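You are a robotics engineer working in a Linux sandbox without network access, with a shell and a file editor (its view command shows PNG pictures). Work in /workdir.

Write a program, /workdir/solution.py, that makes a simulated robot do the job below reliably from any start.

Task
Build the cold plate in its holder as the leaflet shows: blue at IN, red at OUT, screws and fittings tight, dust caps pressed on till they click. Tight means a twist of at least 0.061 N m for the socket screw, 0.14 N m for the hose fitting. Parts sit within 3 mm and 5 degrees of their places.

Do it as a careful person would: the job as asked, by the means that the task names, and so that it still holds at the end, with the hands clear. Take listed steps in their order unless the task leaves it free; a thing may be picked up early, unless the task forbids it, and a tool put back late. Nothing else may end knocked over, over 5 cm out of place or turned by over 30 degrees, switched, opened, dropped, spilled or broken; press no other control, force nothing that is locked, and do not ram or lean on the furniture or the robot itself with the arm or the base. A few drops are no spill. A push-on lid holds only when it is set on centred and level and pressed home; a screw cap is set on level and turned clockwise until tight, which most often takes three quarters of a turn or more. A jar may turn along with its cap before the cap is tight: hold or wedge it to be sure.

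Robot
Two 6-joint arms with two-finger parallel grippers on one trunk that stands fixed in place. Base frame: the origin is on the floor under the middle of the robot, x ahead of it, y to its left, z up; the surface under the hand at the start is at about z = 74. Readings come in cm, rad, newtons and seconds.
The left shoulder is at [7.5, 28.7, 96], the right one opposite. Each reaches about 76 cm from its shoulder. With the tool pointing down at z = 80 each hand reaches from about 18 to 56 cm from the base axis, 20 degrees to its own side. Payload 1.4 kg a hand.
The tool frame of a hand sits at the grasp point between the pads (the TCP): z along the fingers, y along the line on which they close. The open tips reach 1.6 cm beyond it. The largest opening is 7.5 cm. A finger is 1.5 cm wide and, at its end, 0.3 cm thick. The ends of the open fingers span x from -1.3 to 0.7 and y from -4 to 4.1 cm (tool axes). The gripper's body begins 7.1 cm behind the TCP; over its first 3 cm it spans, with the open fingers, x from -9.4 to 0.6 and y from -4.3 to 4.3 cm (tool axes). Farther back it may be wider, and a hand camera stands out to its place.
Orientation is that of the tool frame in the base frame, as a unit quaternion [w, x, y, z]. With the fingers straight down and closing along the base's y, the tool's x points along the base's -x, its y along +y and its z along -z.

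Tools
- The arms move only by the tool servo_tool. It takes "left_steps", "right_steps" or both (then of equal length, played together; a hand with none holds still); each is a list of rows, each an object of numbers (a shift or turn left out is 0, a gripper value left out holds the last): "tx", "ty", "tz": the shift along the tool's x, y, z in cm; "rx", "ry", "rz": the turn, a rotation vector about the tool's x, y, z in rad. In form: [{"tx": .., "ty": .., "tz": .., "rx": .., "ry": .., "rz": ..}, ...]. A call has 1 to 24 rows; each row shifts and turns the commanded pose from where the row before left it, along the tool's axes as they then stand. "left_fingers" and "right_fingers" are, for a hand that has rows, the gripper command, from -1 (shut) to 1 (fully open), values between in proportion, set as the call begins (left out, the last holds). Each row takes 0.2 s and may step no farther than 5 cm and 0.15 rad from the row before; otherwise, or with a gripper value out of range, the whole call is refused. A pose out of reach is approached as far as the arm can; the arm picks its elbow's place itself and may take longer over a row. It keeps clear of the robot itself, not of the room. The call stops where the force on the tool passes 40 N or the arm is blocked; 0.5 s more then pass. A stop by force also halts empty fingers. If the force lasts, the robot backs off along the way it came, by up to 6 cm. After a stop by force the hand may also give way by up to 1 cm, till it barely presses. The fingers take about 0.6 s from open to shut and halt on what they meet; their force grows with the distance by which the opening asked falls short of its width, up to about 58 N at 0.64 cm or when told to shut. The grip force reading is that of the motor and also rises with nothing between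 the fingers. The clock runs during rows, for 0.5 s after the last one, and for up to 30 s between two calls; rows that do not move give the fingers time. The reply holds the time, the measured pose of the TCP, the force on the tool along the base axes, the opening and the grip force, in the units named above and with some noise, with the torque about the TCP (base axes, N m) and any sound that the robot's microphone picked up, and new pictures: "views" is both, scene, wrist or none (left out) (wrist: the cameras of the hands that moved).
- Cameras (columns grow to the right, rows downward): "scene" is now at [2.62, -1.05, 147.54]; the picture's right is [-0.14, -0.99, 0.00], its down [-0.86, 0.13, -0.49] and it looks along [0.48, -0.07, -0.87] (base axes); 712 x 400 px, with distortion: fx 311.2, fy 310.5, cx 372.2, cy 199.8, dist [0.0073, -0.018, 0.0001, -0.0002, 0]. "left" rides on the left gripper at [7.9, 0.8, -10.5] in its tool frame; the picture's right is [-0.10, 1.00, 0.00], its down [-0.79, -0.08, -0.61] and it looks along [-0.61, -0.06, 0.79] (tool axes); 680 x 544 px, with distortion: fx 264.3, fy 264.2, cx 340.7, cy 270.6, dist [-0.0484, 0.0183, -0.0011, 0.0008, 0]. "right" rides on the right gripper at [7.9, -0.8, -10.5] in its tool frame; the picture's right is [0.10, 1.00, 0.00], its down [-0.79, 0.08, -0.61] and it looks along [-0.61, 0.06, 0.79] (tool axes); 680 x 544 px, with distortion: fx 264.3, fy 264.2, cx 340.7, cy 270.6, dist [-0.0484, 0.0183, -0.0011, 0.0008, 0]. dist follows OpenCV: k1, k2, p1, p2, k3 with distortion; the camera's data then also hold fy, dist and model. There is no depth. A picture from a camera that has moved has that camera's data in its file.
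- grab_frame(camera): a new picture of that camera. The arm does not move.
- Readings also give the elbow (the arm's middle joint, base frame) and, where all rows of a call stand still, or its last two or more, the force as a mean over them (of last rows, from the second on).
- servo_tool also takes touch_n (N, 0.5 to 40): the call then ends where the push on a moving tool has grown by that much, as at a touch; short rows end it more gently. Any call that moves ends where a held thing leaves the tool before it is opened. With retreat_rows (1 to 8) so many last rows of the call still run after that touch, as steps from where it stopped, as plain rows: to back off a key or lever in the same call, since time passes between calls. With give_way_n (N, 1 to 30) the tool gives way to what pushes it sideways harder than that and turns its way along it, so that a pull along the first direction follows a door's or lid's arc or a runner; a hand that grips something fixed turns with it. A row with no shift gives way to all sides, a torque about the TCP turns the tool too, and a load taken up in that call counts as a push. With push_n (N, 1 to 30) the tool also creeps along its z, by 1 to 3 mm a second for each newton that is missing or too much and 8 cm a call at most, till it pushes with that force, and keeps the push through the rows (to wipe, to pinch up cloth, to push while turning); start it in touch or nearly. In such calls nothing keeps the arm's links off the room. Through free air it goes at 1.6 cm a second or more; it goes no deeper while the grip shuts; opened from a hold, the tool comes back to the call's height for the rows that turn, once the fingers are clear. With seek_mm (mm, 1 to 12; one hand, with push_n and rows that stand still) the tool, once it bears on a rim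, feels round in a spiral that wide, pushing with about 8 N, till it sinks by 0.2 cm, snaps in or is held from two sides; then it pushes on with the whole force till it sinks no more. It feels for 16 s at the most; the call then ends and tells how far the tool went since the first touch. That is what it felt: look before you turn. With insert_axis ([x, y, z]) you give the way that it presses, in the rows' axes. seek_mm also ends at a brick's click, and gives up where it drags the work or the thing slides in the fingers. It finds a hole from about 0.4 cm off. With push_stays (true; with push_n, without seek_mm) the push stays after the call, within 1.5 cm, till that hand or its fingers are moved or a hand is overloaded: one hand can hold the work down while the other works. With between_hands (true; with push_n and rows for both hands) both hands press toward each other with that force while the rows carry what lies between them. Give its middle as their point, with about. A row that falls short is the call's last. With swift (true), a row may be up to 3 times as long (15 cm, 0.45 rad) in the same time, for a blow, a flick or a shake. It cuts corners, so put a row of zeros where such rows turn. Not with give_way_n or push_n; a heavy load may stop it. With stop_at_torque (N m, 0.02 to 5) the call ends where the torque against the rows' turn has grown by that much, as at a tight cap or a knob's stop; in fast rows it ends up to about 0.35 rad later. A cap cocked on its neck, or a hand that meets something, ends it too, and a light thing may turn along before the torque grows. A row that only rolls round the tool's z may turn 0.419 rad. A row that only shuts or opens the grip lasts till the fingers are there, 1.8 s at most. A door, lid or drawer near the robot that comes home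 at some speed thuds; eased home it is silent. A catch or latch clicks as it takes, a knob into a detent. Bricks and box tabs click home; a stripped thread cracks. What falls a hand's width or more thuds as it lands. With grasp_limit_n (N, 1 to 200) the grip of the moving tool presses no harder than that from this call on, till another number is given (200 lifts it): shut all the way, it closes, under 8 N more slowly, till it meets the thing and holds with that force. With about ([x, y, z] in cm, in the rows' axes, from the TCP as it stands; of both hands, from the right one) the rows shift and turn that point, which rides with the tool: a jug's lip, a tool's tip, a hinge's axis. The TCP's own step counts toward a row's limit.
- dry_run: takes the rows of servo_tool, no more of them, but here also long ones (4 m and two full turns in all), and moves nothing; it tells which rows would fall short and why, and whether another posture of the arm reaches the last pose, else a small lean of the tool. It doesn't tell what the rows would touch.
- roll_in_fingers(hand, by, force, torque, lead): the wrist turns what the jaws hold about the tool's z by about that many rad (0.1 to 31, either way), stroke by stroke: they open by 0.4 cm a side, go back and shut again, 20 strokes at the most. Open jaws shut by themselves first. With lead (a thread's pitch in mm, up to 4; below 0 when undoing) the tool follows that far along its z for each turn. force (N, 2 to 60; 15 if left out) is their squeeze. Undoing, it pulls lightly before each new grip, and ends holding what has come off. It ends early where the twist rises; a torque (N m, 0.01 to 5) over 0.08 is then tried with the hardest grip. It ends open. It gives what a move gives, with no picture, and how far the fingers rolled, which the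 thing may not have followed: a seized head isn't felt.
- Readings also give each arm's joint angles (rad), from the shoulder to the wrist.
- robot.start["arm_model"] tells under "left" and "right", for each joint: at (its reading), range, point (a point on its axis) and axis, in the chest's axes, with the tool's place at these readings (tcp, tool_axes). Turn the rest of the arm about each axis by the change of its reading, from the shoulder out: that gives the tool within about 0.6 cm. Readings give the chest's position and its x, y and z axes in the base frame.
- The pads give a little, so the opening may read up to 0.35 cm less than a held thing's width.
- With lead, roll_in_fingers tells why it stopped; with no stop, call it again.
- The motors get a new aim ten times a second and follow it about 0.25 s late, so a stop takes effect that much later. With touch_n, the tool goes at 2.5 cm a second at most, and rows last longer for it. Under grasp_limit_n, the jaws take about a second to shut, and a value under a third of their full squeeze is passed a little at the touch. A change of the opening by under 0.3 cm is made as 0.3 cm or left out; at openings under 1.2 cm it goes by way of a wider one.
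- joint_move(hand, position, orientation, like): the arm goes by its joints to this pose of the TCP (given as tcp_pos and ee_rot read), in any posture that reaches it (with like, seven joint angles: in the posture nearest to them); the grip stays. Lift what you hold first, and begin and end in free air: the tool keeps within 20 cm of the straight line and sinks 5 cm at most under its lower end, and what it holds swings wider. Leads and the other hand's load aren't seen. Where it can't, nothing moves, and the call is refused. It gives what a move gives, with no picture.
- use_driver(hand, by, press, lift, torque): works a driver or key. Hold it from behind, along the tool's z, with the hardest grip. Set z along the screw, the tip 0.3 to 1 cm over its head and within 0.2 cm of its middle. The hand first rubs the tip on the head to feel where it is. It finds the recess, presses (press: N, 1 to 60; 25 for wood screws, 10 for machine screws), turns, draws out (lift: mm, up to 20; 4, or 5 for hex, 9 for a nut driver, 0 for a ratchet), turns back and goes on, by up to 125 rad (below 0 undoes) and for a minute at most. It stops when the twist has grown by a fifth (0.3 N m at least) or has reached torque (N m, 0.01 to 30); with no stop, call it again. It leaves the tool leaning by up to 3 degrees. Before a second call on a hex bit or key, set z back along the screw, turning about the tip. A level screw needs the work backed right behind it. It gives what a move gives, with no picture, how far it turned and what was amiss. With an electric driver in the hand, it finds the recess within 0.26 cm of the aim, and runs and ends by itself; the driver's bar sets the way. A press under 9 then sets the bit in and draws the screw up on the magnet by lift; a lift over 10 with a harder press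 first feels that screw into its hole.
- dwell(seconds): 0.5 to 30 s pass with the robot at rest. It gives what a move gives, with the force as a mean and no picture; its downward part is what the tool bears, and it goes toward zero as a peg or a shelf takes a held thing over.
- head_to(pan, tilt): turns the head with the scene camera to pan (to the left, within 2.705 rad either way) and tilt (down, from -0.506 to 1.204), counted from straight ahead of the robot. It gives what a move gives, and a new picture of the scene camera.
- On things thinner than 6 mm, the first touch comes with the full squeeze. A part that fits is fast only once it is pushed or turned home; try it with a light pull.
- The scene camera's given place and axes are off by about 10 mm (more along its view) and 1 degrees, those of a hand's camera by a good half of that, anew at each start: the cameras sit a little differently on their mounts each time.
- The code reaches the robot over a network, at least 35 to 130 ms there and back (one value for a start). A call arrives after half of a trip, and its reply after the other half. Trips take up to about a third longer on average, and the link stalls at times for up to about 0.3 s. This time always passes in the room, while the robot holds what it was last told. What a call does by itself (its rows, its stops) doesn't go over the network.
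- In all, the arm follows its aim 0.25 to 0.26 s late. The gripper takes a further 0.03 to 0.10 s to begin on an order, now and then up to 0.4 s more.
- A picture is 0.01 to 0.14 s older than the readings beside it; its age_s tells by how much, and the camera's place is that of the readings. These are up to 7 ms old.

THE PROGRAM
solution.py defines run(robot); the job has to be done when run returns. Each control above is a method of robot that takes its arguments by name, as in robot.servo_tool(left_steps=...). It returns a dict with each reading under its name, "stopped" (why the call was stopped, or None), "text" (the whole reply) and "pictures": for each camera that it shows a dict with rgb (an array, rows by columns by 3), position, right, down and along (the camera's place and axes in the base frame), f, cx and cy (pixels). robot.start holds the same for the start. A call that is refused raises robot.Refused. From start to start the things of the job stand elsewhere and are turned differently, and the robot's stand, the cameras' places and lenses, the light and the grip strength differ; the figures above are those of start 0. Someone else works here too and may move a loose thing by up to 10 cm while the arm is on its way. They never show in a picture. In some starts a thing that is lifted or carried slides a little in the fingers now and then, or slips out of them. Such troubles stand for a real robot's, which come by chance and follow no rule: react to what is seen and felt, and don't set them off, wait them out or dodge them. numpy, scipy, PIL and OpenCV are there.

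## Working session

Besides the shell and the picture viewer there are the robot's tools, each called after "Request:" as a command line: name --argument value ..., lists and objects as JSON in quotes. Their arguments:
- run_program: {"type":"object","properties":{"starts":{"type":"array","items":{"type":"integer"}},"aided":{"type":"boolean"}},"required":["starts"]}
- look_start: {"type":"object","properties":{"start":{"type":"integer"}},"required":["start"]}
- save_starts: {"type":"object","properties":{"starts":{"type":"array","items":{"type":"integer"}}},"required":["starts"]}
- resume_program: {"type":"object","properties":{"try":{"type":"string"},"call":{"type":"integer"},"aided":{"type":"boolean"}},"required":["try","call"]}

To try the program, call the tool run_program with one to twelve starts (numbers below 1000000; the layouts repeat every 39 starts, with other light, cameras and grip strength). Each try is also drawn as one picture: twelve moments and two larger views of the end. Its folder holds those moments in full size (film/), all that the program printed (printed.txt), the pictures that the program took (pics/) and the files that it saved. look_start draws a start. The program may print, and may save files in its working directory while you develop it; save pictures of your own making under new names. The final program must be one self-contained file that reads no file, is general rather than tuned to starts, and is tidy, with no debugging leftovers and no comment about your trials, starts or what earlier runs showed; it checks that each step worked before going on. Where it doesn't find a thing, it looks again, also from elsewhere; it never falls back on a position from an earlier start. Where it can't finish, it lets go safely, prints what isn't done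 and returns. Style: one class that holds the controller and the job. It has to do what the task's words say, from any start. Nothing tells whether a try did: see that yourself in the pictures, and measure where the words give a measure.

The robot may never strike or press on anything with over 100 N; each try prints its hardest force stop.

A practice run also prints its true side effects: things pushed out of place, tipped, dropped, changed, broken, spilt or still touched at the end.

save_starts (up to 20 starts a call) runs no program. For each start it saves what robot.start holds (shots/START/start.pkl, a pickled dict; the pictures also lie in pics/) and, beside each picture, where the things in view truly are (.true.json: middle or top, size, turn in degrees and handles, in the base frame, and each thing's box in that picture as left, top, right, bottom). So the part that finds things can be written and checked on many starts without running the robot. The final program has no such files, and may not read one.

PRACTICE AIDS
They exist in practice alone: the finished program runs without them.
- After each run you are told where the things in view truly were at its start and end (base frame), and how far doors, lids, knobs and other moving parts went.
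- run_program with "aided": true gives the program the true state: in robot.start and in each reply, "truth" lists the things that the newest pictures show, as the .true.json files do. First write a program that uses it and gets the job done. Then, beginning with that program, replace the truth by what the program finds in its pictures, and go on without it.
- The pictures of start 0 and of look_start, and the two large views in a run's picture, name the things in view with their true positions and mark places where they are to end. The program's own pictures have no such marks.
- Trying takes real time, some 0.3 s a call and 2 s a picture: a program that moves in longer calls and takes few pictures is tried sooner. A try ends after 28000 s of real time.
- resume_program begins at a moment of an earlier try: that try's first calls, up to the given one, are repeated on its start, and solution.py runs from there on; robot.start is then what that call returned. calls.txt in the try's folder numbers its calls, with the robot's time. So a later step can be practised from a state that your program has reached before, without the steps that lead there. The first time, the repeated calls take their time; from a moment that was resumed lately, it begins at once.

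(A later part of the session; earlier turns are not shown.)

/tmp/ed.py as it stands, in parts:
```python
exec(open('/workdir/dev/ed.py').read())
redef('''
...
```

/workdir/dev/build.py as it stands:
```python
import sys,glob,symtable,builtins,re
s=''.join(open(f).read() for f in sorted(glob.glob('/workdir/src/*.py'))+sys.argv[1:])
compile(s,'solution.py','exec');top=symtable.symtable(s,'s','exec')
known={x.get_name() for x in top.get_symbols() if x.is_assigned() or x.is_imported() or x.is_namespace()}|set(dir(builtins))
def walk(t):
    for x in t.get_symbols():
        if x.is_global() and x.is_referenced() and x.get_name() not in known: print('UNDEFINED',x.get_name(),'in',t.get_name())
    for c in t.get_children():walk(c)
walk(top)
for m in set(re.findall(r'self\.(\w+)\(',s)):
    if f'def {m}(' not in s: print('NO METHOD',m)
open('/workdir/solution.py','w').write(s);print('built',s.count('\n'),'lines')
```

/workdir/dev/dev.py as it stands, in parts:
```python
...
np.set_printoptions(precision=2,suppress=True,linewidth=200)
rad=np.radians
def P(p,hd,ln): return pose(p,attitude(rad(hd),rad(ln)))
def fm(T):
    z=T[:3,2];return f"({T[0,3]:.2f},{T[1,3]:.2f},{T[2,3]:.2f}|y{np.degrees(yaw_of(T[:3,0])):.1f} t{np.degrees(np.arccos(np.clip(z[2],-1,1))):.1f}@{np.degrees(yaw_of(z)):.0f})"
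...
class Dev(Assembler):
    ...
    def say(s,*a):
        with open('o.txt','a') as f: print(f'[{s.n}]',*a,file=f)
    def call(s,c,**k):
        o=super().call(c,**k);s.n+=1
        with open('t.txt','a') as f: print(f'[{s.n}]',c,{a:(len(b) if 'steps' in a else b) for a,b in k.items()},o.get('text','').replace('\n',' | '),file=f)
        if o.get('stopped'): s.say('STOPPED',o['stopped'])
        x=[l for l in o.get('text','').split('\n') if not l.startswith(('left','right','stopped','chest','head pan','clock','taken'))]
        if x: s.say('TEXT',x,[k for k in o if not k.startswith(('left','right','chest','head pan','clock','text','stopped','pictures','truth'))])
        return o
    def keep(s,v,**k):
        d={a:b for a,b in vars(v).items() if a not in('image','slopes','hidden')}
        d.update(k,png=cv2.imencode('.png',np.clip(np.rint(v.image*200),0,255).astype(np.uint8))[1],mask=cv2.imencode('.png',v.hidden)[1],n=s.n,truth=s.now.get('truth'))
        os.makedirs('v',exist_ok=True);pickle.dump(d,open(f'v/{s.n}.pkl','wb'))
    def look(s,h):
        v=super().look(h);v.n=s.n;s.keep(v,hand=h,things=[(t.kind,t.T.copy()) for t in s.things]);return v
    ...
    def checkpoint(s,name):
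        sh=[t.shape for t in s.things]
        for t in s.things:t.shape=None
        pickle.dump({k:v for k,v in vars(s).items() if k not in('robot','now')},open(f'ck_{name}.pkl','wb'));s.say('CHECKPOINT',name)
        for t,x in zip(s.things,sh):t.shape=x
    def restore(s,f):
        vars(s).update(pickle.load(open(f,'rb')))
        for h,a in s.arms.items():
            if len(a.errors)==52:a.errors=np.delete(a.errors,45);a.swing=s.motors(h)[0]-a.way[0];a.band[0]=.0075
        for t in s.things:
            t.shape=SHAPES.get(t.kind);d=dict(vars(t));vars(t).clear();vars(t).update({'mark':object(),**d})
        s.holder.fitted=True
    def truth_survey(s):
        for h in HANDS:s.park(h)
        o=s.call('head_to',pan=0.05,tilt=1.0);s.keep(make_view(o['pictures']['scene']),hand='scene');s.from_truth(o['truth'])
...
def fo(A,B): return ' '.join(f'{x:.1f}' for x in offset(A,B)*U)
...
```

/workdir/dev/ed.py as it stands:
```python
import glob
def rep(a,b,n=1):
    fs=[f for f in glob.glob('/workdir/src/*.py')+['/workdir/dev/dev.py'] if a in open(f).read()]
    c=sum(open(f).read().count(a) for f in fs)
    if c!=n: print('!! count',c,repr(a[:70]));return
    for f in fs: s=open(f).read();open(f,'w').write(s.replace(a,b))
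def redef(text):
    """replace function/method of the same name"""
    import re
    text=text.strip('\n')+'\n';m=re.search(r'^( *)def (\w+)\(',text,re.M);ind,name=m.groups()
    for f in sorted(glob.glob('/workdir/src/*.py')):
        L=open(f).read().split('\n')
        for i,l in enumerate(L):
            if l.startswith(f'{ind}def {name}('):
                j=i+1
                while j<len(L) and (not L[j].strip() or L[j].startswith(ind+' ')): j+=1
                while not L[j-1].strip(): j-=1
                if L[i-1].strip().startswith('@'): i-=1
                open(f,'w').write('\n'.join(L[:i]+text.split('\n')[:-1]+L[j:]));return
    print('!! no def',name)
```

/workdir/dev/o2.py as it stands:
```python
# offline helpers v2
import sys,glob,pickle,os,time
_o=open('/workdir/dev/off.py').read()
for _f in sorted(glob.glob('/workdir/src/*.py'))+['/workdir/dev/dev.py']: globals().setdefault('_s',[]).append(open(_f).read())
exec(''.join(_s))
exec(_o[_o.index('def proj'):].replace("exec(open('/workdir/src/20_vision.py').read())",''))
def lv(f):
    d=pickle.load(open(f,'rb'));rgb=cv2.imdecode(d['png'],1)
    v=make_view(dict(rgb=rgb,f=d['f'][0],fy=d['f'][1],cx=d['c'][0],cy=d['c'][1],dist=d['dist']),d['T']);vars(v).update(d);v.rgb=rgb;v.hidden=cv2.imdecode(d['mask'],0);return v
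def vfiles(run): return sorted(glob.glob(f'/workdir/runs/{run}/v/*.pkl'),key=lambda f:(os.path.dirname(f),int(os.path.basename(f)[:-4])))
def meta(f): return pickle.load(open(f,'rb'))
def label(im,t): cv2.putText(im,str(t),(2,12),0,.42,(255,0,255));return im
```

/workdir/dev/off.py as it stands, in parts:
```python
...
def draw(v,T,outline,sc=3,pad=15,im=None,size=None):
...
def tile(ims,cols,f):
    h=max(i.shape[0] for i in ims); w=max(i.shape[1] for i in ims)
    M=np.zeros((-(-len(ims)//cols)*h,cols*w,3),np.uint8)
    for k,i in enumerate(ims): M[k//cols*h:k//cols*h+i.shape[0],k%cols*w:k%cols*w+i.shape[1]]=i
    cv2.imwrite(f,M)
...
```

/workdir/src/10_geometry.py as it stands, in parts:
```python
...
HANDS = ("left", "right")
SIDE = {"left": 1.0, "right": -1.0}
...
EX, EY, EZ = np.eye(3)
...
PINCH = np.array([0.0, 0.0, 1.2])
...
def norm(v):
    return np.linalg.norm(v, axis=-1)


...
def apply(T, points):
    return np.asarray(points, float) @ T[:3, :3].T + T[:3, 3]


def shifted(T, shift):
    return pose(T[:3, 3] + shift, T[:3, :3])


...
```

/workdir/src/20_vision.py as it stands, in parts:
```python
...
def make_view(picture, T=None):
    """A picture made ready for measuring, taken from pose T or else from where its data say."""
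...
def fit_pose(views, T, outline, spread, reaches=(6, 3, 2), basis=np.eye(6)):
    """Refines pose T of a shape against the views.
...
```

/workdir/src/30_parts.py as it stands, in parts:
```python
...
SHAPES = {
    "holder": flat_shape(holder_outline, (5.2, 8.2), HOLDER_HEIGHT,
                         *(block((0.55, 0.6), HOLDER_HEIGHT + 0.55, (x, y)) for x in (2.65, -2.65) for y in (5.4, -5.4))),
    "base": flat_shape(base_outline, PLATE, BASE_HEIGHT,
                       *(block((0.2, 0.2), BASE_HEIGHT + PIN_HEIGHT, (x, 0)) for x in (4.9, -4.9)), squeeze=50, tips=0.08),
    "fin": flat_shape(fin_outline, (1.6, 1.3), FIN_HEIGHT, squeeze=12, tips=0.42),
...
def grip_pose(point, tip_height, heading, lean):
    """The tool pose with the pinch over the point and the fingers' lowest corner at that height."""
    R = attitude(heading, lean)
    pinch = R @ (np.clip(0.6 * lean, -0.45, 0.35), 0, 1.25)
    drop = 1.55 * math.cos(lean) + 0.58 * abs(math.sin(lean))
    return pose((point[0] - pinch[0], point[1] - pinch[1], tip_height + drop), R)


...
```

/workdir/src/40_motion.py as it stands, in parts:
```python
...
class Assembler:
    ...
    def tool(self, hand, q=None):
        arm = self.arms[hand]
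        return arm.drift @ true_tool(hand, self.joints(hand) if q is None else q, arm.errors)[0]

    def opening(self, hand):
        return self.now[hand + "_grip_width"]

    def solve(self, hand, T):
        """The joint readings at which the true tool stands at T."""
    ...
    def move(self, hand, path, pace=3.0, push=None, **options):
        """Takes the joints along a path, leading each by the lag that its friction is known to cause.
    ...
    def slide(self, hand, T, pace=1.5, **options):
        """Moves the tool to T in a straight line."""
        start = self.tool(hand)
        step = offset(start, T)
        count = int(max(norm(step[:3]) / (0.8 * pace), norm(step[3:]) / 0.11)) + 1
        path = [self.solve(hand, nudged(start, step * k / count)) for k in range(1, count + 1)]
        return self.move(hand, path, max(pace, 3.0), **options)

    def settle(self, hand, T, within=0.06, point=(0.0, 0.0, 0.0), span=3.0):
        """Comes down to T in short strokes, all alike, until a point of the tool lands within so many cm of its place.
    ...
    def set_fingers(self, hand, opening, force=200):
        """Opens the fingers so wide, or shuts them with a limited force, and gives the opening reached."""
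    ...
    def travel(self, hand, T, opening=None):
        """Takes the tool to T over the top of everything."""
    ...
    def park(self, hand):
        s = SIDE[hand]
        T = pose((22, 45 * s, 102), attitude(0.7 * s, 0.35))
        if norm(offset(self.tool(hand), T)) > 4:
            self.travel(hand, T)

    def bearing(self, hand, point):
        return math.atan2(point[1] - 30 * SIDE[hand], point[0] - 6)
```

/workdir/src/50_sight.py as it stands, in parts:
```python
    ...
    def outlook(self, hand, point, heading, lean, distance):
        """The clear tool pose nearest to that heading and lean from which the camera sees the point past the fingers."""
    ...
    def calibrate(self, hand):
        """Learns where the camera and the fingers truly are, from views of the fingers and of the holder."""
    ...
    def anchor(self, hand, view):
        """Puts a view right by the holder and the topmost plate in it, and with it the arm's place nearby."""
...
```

```bash
cd /workdir && cat runs/035_start8/o.txt | cut -c1-220
```

```text
[546] match blue fitting 0.61 n97 d 0.0 0.7 -0.1 0.0 0.0 -0.0
[546] plan blue fitting (39.90,6.51,75.09|y160.0 t90.0@-20) left way0 lean5 m7.32 VIA (36.50,45.40,75.09|y90.1 t90.0@90)
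[548] match blue fitting 0.74 n92 d 0.0 -0.7 0.1 0.0 0.0 0.5
[550] settle True 1 calls 1.1 0.1 0.6 0.1 0.2 -0.0
[551] match blue fitting 0.72 n91 d -1.1 -0.2 -1.1 0.0 0.0 -0.6
[553] settle True 2 calls 0.7 0.2 0.2 0.1 -0.2 0.1
[554] lower 75.93 1 calls
[557] take True w2.05
[558] match blue fitting 0.61 n58 d -0.2 0.1 0.3 1.1 2.8 0.1
[558] grasp 0.61 1 0.2 -0.0 -0.3 -0.0 3.0 -0.1 (39.65,6.40,78.33|y164.1 t93.7@-20)
[560] settle True 1 calls -1.2 0.2 -1.0 -0.1 0.0 0.2
[561] lower 76.01 1 calls
[566] match blue fitting 0.68 n101 d -2.9 -0.9 -0.2 0.0 0.0 0.4
[566] plan blue fitting (36.21,45.31,75.07|y90.7 t90.0@90) left way0 lean-30 m6.90 
[568] match blue fitting 0.80 n103 d -3.0 -1.7 -0.6 -0.0 -0.0 0.1
[570] settle True 1 calls -1.4 -0.7 -0.5 -0.1 0.4 -0.1
[571] match blue fitting 0.59 n103 d 0.3 0.6 0.1 -0.0 -0.0 -0.1
[572] settle True 1 calls -0.1 -0.5 -0.3 -0.1 0.2 0.1
[573] lower 76.08 1 calls
[576] take True w2.01
[577] match blue fitting 0.76 n71 d 0.3 -0.8 0.8 -6.3 -0.0 -0.1
[577] grasp 0.76 1 1.1 -0.3 -0.3 -0.0 6.3 0.0 (36.22,45.38,78.73|y-85.1 t95.9@90)
[580] grasp 0.71 1 -0.0 0.0 0.0 0.0 -0.0 0.0 (53.70,10.46,79.99|y-89.9 t0.2@168)
[582] True
[584] match blue fitting 0.61 n78 d -0.0 0.6 -0.4 -6.0 -0.1 0.0
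[584] grasp 0.58 2 0.0 0.0 -0.1 -0.2 -0.9 0.1 (53.28,10.45,77.98|y-90.1 t0.9@96)
[594] settle True 10 calls 0.8 -0.2 1.8 -0.0 -0.3 -0.1
[596] match blue fitting 0.55 n76 d -0.0 -0.0 0.1 1.3 -0.1 0.1
[596] grasp 0.56 2 -0.1 -0.0 -0.0 -0.1 1.3 0.1 (53.61,10.36,77.79|y-90.1 t1.3@-108)
[600] settle True 4 calls 0.4 0.1 1.0 -0.1 -0.1 -0.0
[602] match blue fitting 0.52 n80 d -0.1 -0.8 1.0 -8.7 0.1 -0.0
[602] grasp 0.47 2 0.3 -0.1 -0.3 -0.0 0.5 0.0 (53.57,10.43,77.69|y-90.1 t0.5@-104)
[602] True
[602] lined 0.4 0.5 3.4 0.5 -0.1 -0.0 [-0.1, 1.1, 1.9]
[603] [('blue fitting', [53.6, 10.7, 79.3], 75.0, 3, [77.6, 80.9])]
[606] lower 78.85 3 calls
[606] down -0.9 -2.8 -0.1 -0.5 -0.0 -0.4 [-2.2, 1.3, 4.4]
[607] [('blue fitting', [53.5, 10.3, 79.0], 72.0, 5, [77.3, 80.7])]
[607] CHECKPOINT down
[607] 0.3 ..#####################################..
[607] 0.45 ....#################################....
[607] 0.6 ....################################.....
[607] 0.75 .....###############################.....
[607] 0.9 .....##############################......
[607] 1 ......#############################......
[611] [('blue fitting', [53.5, 10.4, 78.9], 73.0, 0, [77.3, 80.5])]
[612] CHECKPOINT in
```

```bash
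cd /workdir && cat > /tmp/r3.py <<'EOF'
exec(open('/workdir/dev/o2.py').read())
ims=[]
for f in vfiles('035_start8'):
    v=lv(f)
    if v.n not in(546,551,558,566,568,571,577,580,583,601,602,612):continue
    Ts=[T for k,T in v.things if 'fitting' in k];T=Ts[0]
    ol=SHAPES['blue fitting'].outline;fit=fit_pose([v],T,ol,(.2,.2,.2,.1,.1,.1))
    ims.append(label(draw(v,fit.T,ol,size=(400,330)),f'{v.n} {fit.score:.2f}'))
tile(ims,4,'/tmp/a.png')
EOF
python /tmp/r3.py
```

```text
(no output)
```

View /tmp/a.png

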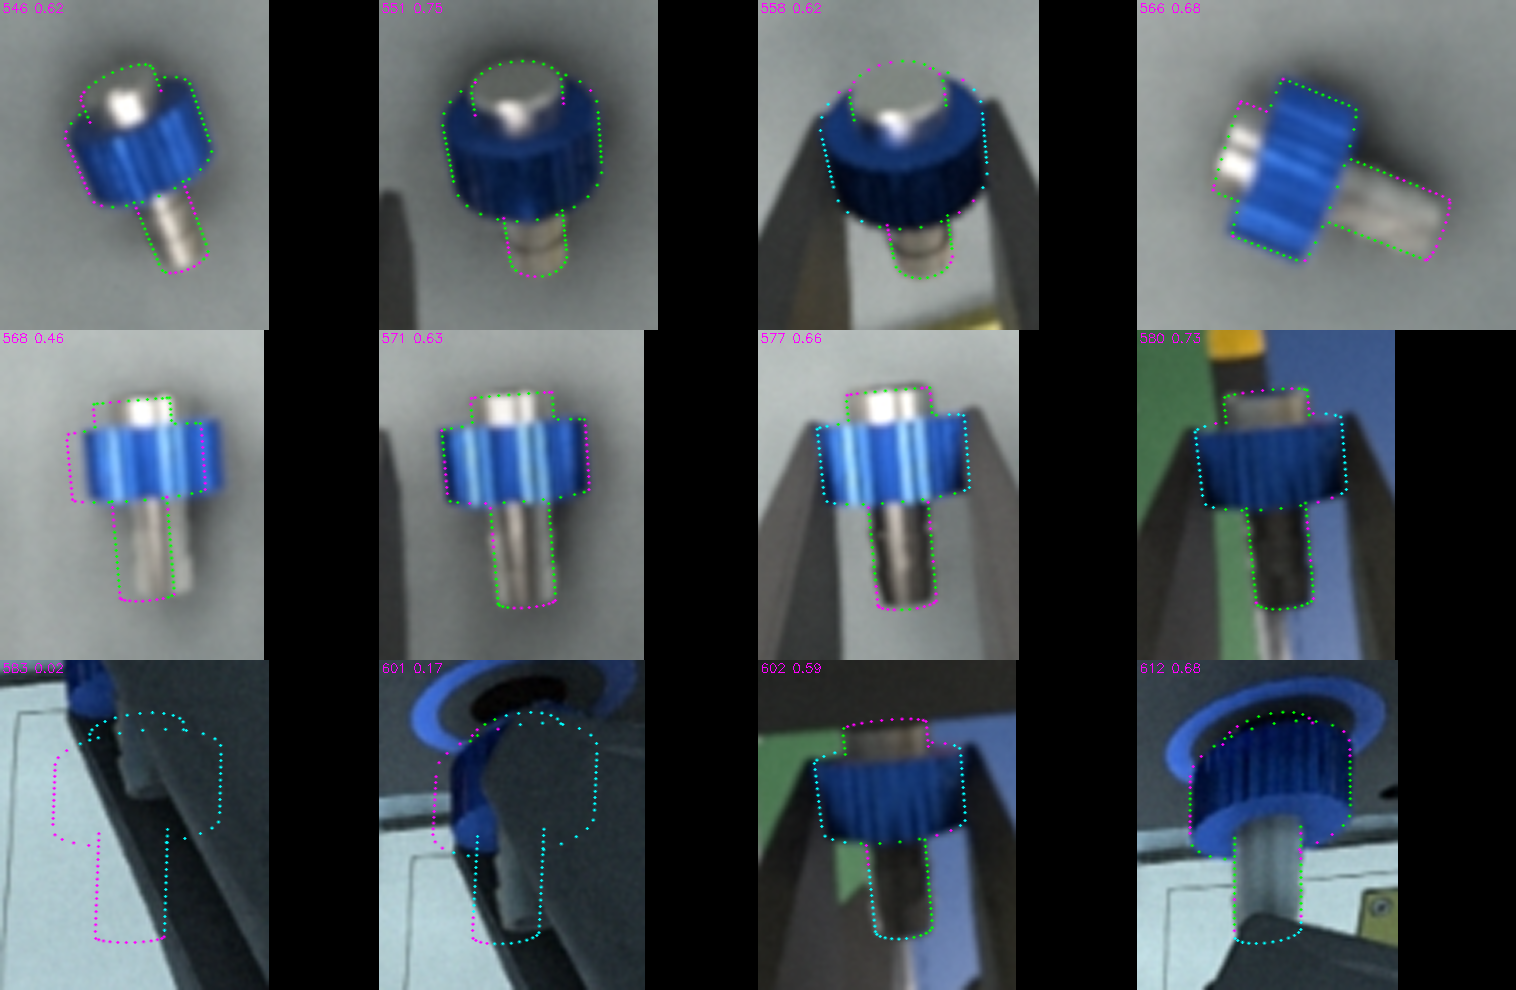

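```bash
cd /workdir && cat > dev/e12.py <<'EOF'
def main(s):
    s.restore('/workdir/runs/035_start8/ck_in.pkl');h='left';a=s.arms[h]
    M=[t for t in s.things if t.kind=='manifold'][0]
    c=apply(M.T,(-2.4,0,1.6));r=s.bearing(h,c);s.park('right')
    lean=.35;G=lambda x,z=.25:grip_pose(c,c[2]+z,r+x,lean)
    def yaw():
        s.call('grab_frame',camera=h);return [(x['yaw'],x['tilt'],x['foot_top_z']) for x in s.now['truth'] if x['name']=='hose fitting' and norm(x['centre']-c)<3]
    xs=np.linspace(1.4,-1.4,22)
    s.travel(h,G(1.4,4),3.4);s.anchor(h,s.look(h));s.settle(h,G(1.4),.1,PINCH,0)
    for i in range(7):
        w=s.set_fingers(h,0,30 if i<5 else 200);T=[]
        for part in (xs[1:8],xs[8:15],xs[15:]):
            o=s.move(h,[s.solve(h,G(x)) for x in part],push=0);T.append(s.now[h+'_ft_torque'][2])
            if o['stopped']:break
        s.say(i,w,s.opening(h),s.now[h+'_gripper_force'],fo(G(part[-1]),s.tool(h)),T,yaw())
        s.set_fingers(h,3.4);s.move(h,[s.solve(h,G(x)) for x in xs[::-1] if x>=part[-1]])
        s.checkpoint(f't{i}')
    s.slide(h,G(1.4,4));s.say(yaw());s.checkpoint('tight')
EOF
python dev/build.py dev/dev.py dev/e12.py
```

```text
built 1251 lines
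```

Request:
resume_program --try "035_start8" --call 612 --aided true

```text
start 8: the program ran to its end; ended at 875 s after 73 calls; force stops 0; side effects: none; picture: runs/036_start8/film.png
truly, at the start (base frame, cm): copper base plate middle [50.7, 30.4, 74.9], turned -98.0 degrees; skived fin insert middle [40.9, 43.5, 74.6], turned -27.0 degrees; skived fin insert middle [47.0, 16.9, 74.6], turned 69.0 degrees; fibre gasket middle [41.5, 26.0, 75.8], turned -90.0 degrees; manifold block middle [52.4, 47.2, 74.8], turned -88.0 degrees; socket screw middle [48.3, -8.0, 75.7], turned 18.0 degrees; socket screw middle [40.3, 12.6, 74.3], turned -170.0 degrees; socket screw middle [40.5, -11.5, 75.7], turned -90.0 degrees; socket screw middle [45.2, -22.8, 74.3], turned -157.0 degrees; hose fitting middle [41.4, 5.9, 75.1], turned -20.0 degrees; dust cap middle [61.5, 4.9, 74.7], turned -122.0 degrees; hose fitting middle [55.7, -13.1, 75.1], turned 156.0 degrees; dust cap middle [54.0, -7.3, 74.7], turned 116.0 degrees; hex driver middle [50.1, -24.1, 80.9], turned -90.0 degrees; cold plate leaflet middle [72.3, 30.8, 87.3], turned -86.0 degrees
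truly, at the end (base frame, cm): copper base plate middle [53.5, 8.0, 75.7], turned 90.0 degrees; skived fin insert middle [53.5, 5.9, 75.9], turned -91.0 degrees; fibre gasket middle [53.5, 8.0, 75.7], turned -90.0 degrees; manifold block middle [53.5, 8.0, 76.6], turned -91.0 degrees; socket screw middle [40.3, 12.6, 74.3], turned -170.0 degrees; socket screw middle [51.5, 3.2, 76.5], turned -65.0 degrees; socket screw middle [45.2, -22.8, 74.3], turned -157.0 degrees; hose fitting middle [53.5, 10.4, 78.5], turned 57.0 degrees; dust cap middle [61.5, 4.9, 74.7], turned -122.0 degrees; hose fitting middle [55.7, -13.1, 75.1], turned 156.0 degrees; dust cap middle [54.0, -7.3, 74.7], turned 116.0 degrees; cold plate leaflet middle [72.3, 30.8, 87.3], turned -86.0 degrees; fansink leaflet middle [75.6, -15.0, 87.3], turned 90.0 degrees; hex driver middle [50.1, -24.1, 80.9], turned -90.0 degrees
```

```bash
cd /workdir && cat runs/036_start8/o.txt | cut -c1-220
```

```text
[620] settle True 4 calls 0.4 0.7 0.7 0.0 -0.2 0.1
[626] 0 2.01 2.01 25.8 -2.0 -1.7 -0.7 -0.3 0.4 0.2 [0.09, 0.08, 0.05] [(-88.0, 0, [77.3, 80.5])]
[629] CHECKPOINT t0
[635] 1 2.05 2.05 31.3 -1.7 -1.0 -0.7 -0.0 0.4 0.3 [0.09, 0.08, 0.07] [(114.0, 0, [77.2, 80.4])]
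[638] CHECKPOINT t1
[644] 2 2.05 2.05 26.6 -1.5 -0.5 -1.1 0.1 0.4 0.4 [0.08, 0.11, 0.09] [(-47.0, 0, [77.1, 80.3])]
[647] CHECKPOINT t2
[653] 3 2.05 2.01 26.7 -1.8 -1.0 -2.3 0.2 0.7 0.1 [0.09, 0.08, 0.04] [(153.0, 0, [77.1, 80.3])]
[656] CHECKPOINT t3
[662] 4 2.05 2.05 26.1 -1.7 -0.6 -2.1 0.0 0.5 0.1 [0.06, 0.06, 0.06] [(-6.0, 0, [77.0, 80.2])]
[665] CHECKPOINT t4
[671] 5 2.05 2.05 53.1 -1.7 -0.8 -2.1 0.0 0.6 0.0 [0.1, 0.09, 0.07] [(-167.0, 0, [77.0, 80.2])]
[674] CHECKPOINT t5
[680] 6 2.01 2.01 52.7 -1.4 1.9 -0.9 0.2 0.6 1.5 [0.1, 0.05, 0.17] [(57.0, 0, [76.9, 80.1])]
[683] CHECKPOINT t6
[685] [(57.0, 0, [76.9, 80.1])]
[685] CHECKPOINT tight
```

```bash
cd /workdir && python - <<'EOF'
s=open('/workdir/dev/e12.py').read()
i=s.index('    for i in range(7)')
s=s[:i]+'''    for i in range(9):
        w=s.set_fingers(h,0,30 if i<6 else 200)
        for part in ([xs[1:]] if i<6 else [xs[1:14]]+[[x] for x in xs[14:]] if i==6 else [[x] for x in xs[1:8]] if i==7 else [xs[1:]]):
            o=s.move(h,[s.solve(h,G(x)) for x in part],push=0,**(dict(stop_at_torque=.12) if i in(3,4,8) else {}))
            s.say(i,round(np.degrees(part[-1])),s.opening(h),s.now[h+'_gripper_force'],fo(G(part[-1]),s.tool(h)),s.now[h+'_ft_torque'][2],s.call('dwell',seconds=.5)[h+'_ft_torque'][2],yaw() if i>4 else '')
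            if o['stopped']:break
        s.set_fingers(h,3.4)
        if i<8:s.move(h,[s.solve(h,G(x)) for x in xs[::-1] if x>=part[-1]])
    s.slide(h,shifted(s.tool(h),4*EZ));s.say(yaw());s.checkpoint('tight')
'''
open('/workdir/dev/e12.py','w').write(s)
EOF
python dev/build.py dev/dev.py dev/e12.py
```

```text
built 1251 lines
```

Request:
resume_program --try "035_start8" --call 612 --aided true

```text
start 8: the program ran to its end; ended at 917 s after 114 calls; force stops 0; side effects: none; picture: runs/037_start8/film.png
truly, at the start (base frame, cm): copper base plate middle [50.7, 30.4, 74.9], turned -98.0 degrees; skived fin insert middle [40.9, 43.5, 74.6], turned -27.0 degrees; skived fin insert middle [47.0, 16.9, 74.6], turned 69.0 degrees; fibre gasket middle [41.5, 26.0, 75.8], turned -90.0 degrees; manifold block middle [52.4, 47.2, 74.8], turned -88.0 degrees; socket screw middle [48.3, -8.0, 75.7], turned 18.0 degrees; socket screw middle [40.3, 12.6, 74.3], turned -170.0 degrees; socket screw middle [40.5, -11.5, 75.7], turned -90.0 degrees; socket screw middle [45.2, -22.8, 74.3], turned -157.0 degrees; hose fitting middle [41.4, 5.9, 75.1], turned -20.0 degrees; dust cap middle [61.5, 4.9, 74.7], turned -122.0 degrees; hose fitting middle [55.7, -13.1, 75.1], turned 156.0 degrees; dust cap middle [54.0, -7.3, 74.7], turned 116.0 degrees; hex driver middle [50.1, -24.1, 80.9], turned -90.0 degrees; cold plate leaflet middle [72.3, 30.8, 87.3], turned -86.0 degrees
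truly, at the end (base frame, cm): copper base plate middle [53.5, 8.0, 75.7], turned 90.0 degrees; skived fin insert middle [53.5, 5.9, 75.9], turned -90.0 degrees; fibre gasket middle [53.5, 8.0, 75.7], turned -90.0 degrees; manifold block middle [53.5, 8.0, 76.6], turned -90.0 degrees; socket screw middle [40.3, 12.6, 74.3], turned -170.0 degrees; socket screw middle [51.5, 3.2, 76.5], turned -64.0 degrees; socket screw middle [45.2, -22.8, 74.3], turned -157.0 degrees; hose fitting middle [53.5, 10.4, 78.5], turned 61.0 degrees; dust cap middle [61.5, 4.9, 74.7], turned -122.0 degrees; hose fitting middle [55.7, -13.1, 75.1], turned 156.0 degrees; dust cap middle [54.0, -7.3, 74.7], turned 116.0 degrees; cold plate leaflet middle [72.3, 30.8, 87.3], turned -86.0 degrees; fansink leaflet middle [75.6, -15.0, 87.3], turned 90.0 degrees; hex driver middle [50.1, -24.1, 80.9], turned -90.0 degrees
```

```bash
cd /workdir && cat runs/037_start8/o.txt | cut -c1-220
```

```text
[618] settle True 2 calls 0.3 0.1 -0.9 -0.1 -0.2 0.0
[622] 0 -80 2.01 26.6 -2.5 -0.3 -2.3 0.1 0.4 0.1 0.06 0.05 
[629] 1 -80 2.05 25.6 -2.3 -1.3 1.2 -0.3 0.6 0.5 0.1 0.02 
[636] 2 -80 2.05 26.1 -2.1 -1.0 0.1 0.0 0.6 0.6 0.04 0.04 
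[643] 3 -80 2.01 26.5 -2.0 -1.5 -0.6 0.0 0.4 0.1 0.08 0.05 
[649] STOPPED stopped in row 15 (left hand): the torque grew by the amount asked; the commanded pose is now the measured one
[650] 4 -80 2.05 26.5 -2.9 -2.2 -2.9 -0.0 0.1 59.1 -0.06 -0.04 
[658] 5 -80 2.05 25.9 -2.5 -1.1 -1.0 -0.4 0.6 1.0 0.08 0.04 [(-108.0, 0, [77.0, 80.2])]
[666] 6 -19 2.01 53.1 -0.4 -1.1 -0.5 -0.3 -0.2 0.9 0.07 0.03 [(153.0, 0, [76.9, 80.1])]
[669] 6 -27 2.01 53.1 -0.5 -1.3 -0.8 -0.1 -0.0 0.7 0.12 -0.01 [(145.0, 0, [76.9, 80.1])]
[672] 6 -34 2.01 52.8 -0.7 -1.5 -0.6 -0.1 0.1 0.6 0.07 0.04 [(138.0, 0, [76.9, 80.1])]
[675] 6 -42 2.01 53.2 -0.9 -1.4 -0.8 -0.2 0.2 0.8 0.08 0.07 [(130.0, 0, [76.9, 80.1])]
[678] 6 -50 2.01 53.1 -0.9 -1.4 -0.5 -0.1 0.5 0.6 0.06 0.02 [(122.0, 0, [76.9, 80.2])]
[681] 6 -57 2.01 52.8 -1.4 -1.0 -0.9 -0.1 0.4 0.7 0.06 0.03 [(115.0, 0, [76.9, 80.1])]
[684] 6 -65 2.01 53.0 -1.5 -1.1 -0.8 0.1 0.6 0.5 0.07 0.09 [(107.0, 0, [76.9, 80.1])]
[687] 6 -73 2.01 53.0 -1.9 -1.0 -0.8 -0.2 0.3 0.5 0.05 0.04 [(99.0, 0, [76.9, 80.1])]
[690] 6 -80 2.01 52.8 -2.2 -1.1 -1.0 -0.2 0.4 0.5 0.0 0.07 [(92.0, 0, [76.9, 80.1])]
[698] 7 73 2.05 53.6 -0.1 0.9 1.9 0.3 0.1 0.9 0.11 0.03 [(85.0, 0, [76.9, 80.1])]
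[701] 7 65 2.05 53.1 -0.1 1.5 1.4 0.3 -0.1 1.0 0.16 0.08 [(78.0, 0, [76.9, 80.1])]
[704] 7 57 2.05 52.8 0.3 1.1 1.4 0.1 0.1 1.3 0.18 0.14 [(71.0, 0, [76.9, 80.1])]
[707] 7 50 2.05 52.9 0.7 1.0 1.4 -0.3 -0.3 1.9 0.29 0.2 [(65.0, 0, [76.9, 80.1])]
[710] 7 42 2.01 52.7 1.6 0.8 1.4 -0.1 -0.3 1.8 0.24 0.18 [(65.0, 0, [76.9, 80.1])]
[713] 7 34 2.01 53.0 2.1 0.7 1.5 -0.2 -0.6 2.3 0.32 0.24 [(59.0, 0, [76.9, 80.1])]
[716] 7 27 2.01 53.0 2.1 0.2 0.9 -0.4 -0.5 3.7 0.56 0.44 [(57.0, 0, [76.9, 80.1])]
[721] STOPPED stopped in row 2 (left hand): the torque grew by the amount asked; the commanded pose is now the measured one
[723] 8 -80 2.05 53.1 -3.7 -3.7 -0.1 0.6 -0.3 158.5 -0.18 -0.15 [(61.0, 0, [76.9, 80.1])]
[726] [(61.0, 0, [76.9, 80.1])]
[726] CHECKPOINT tight
```

```bash
cd /workdir && python - <<'EOF'
exec(open('/workdir/dev/ed.py').read())
rep("print(f'[{s.n}]',*a,file=f)","print(f'[{s.n}]',*a,file=f)\n        with open('time.txt','a') as f: print(s.n,round(time.time()-T0),s.now.get('clock'),a[0] if a else '',file=f)")
rep("rad=np.radians\n","rad=np.radians;T0=time.time()\n")
EOF
cat > dev/e13.py <<'EOF'
def main(s):
    s.truth_survey();H=s.holder.T[:3,3]
    for pan,tilt in((.3,.8),):
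        o=s.call('head_to',pan=pan,tilt=tilt);s.keep(make_view(o['pictures']['scene']),hand='scene')
    s.say([(t['name'][:4],t['centre']-H,t['size'],t['yaw']) for t in o['truth'] if 'leaflet' in t['name']])
    for h in HANDS:
        s.calibrate(h)
        for x,y in((6,10),(-12,10),(-12,32),(6,32)):
            T=s.outlook(h,H+(x,y*SIDE[h]+3,0),0,-.2,15)
            if T is None: s.say('none',x,y);continue
            s.travel(h,T);s.look(h);s.say('SURVEY',h,x,y,fm(T))
        s.park(h)
    s.checkpoint('cal')
EOF
python dev/build.py dev/dev.py dev/e13.py
```

```text
built 1247 lines
```

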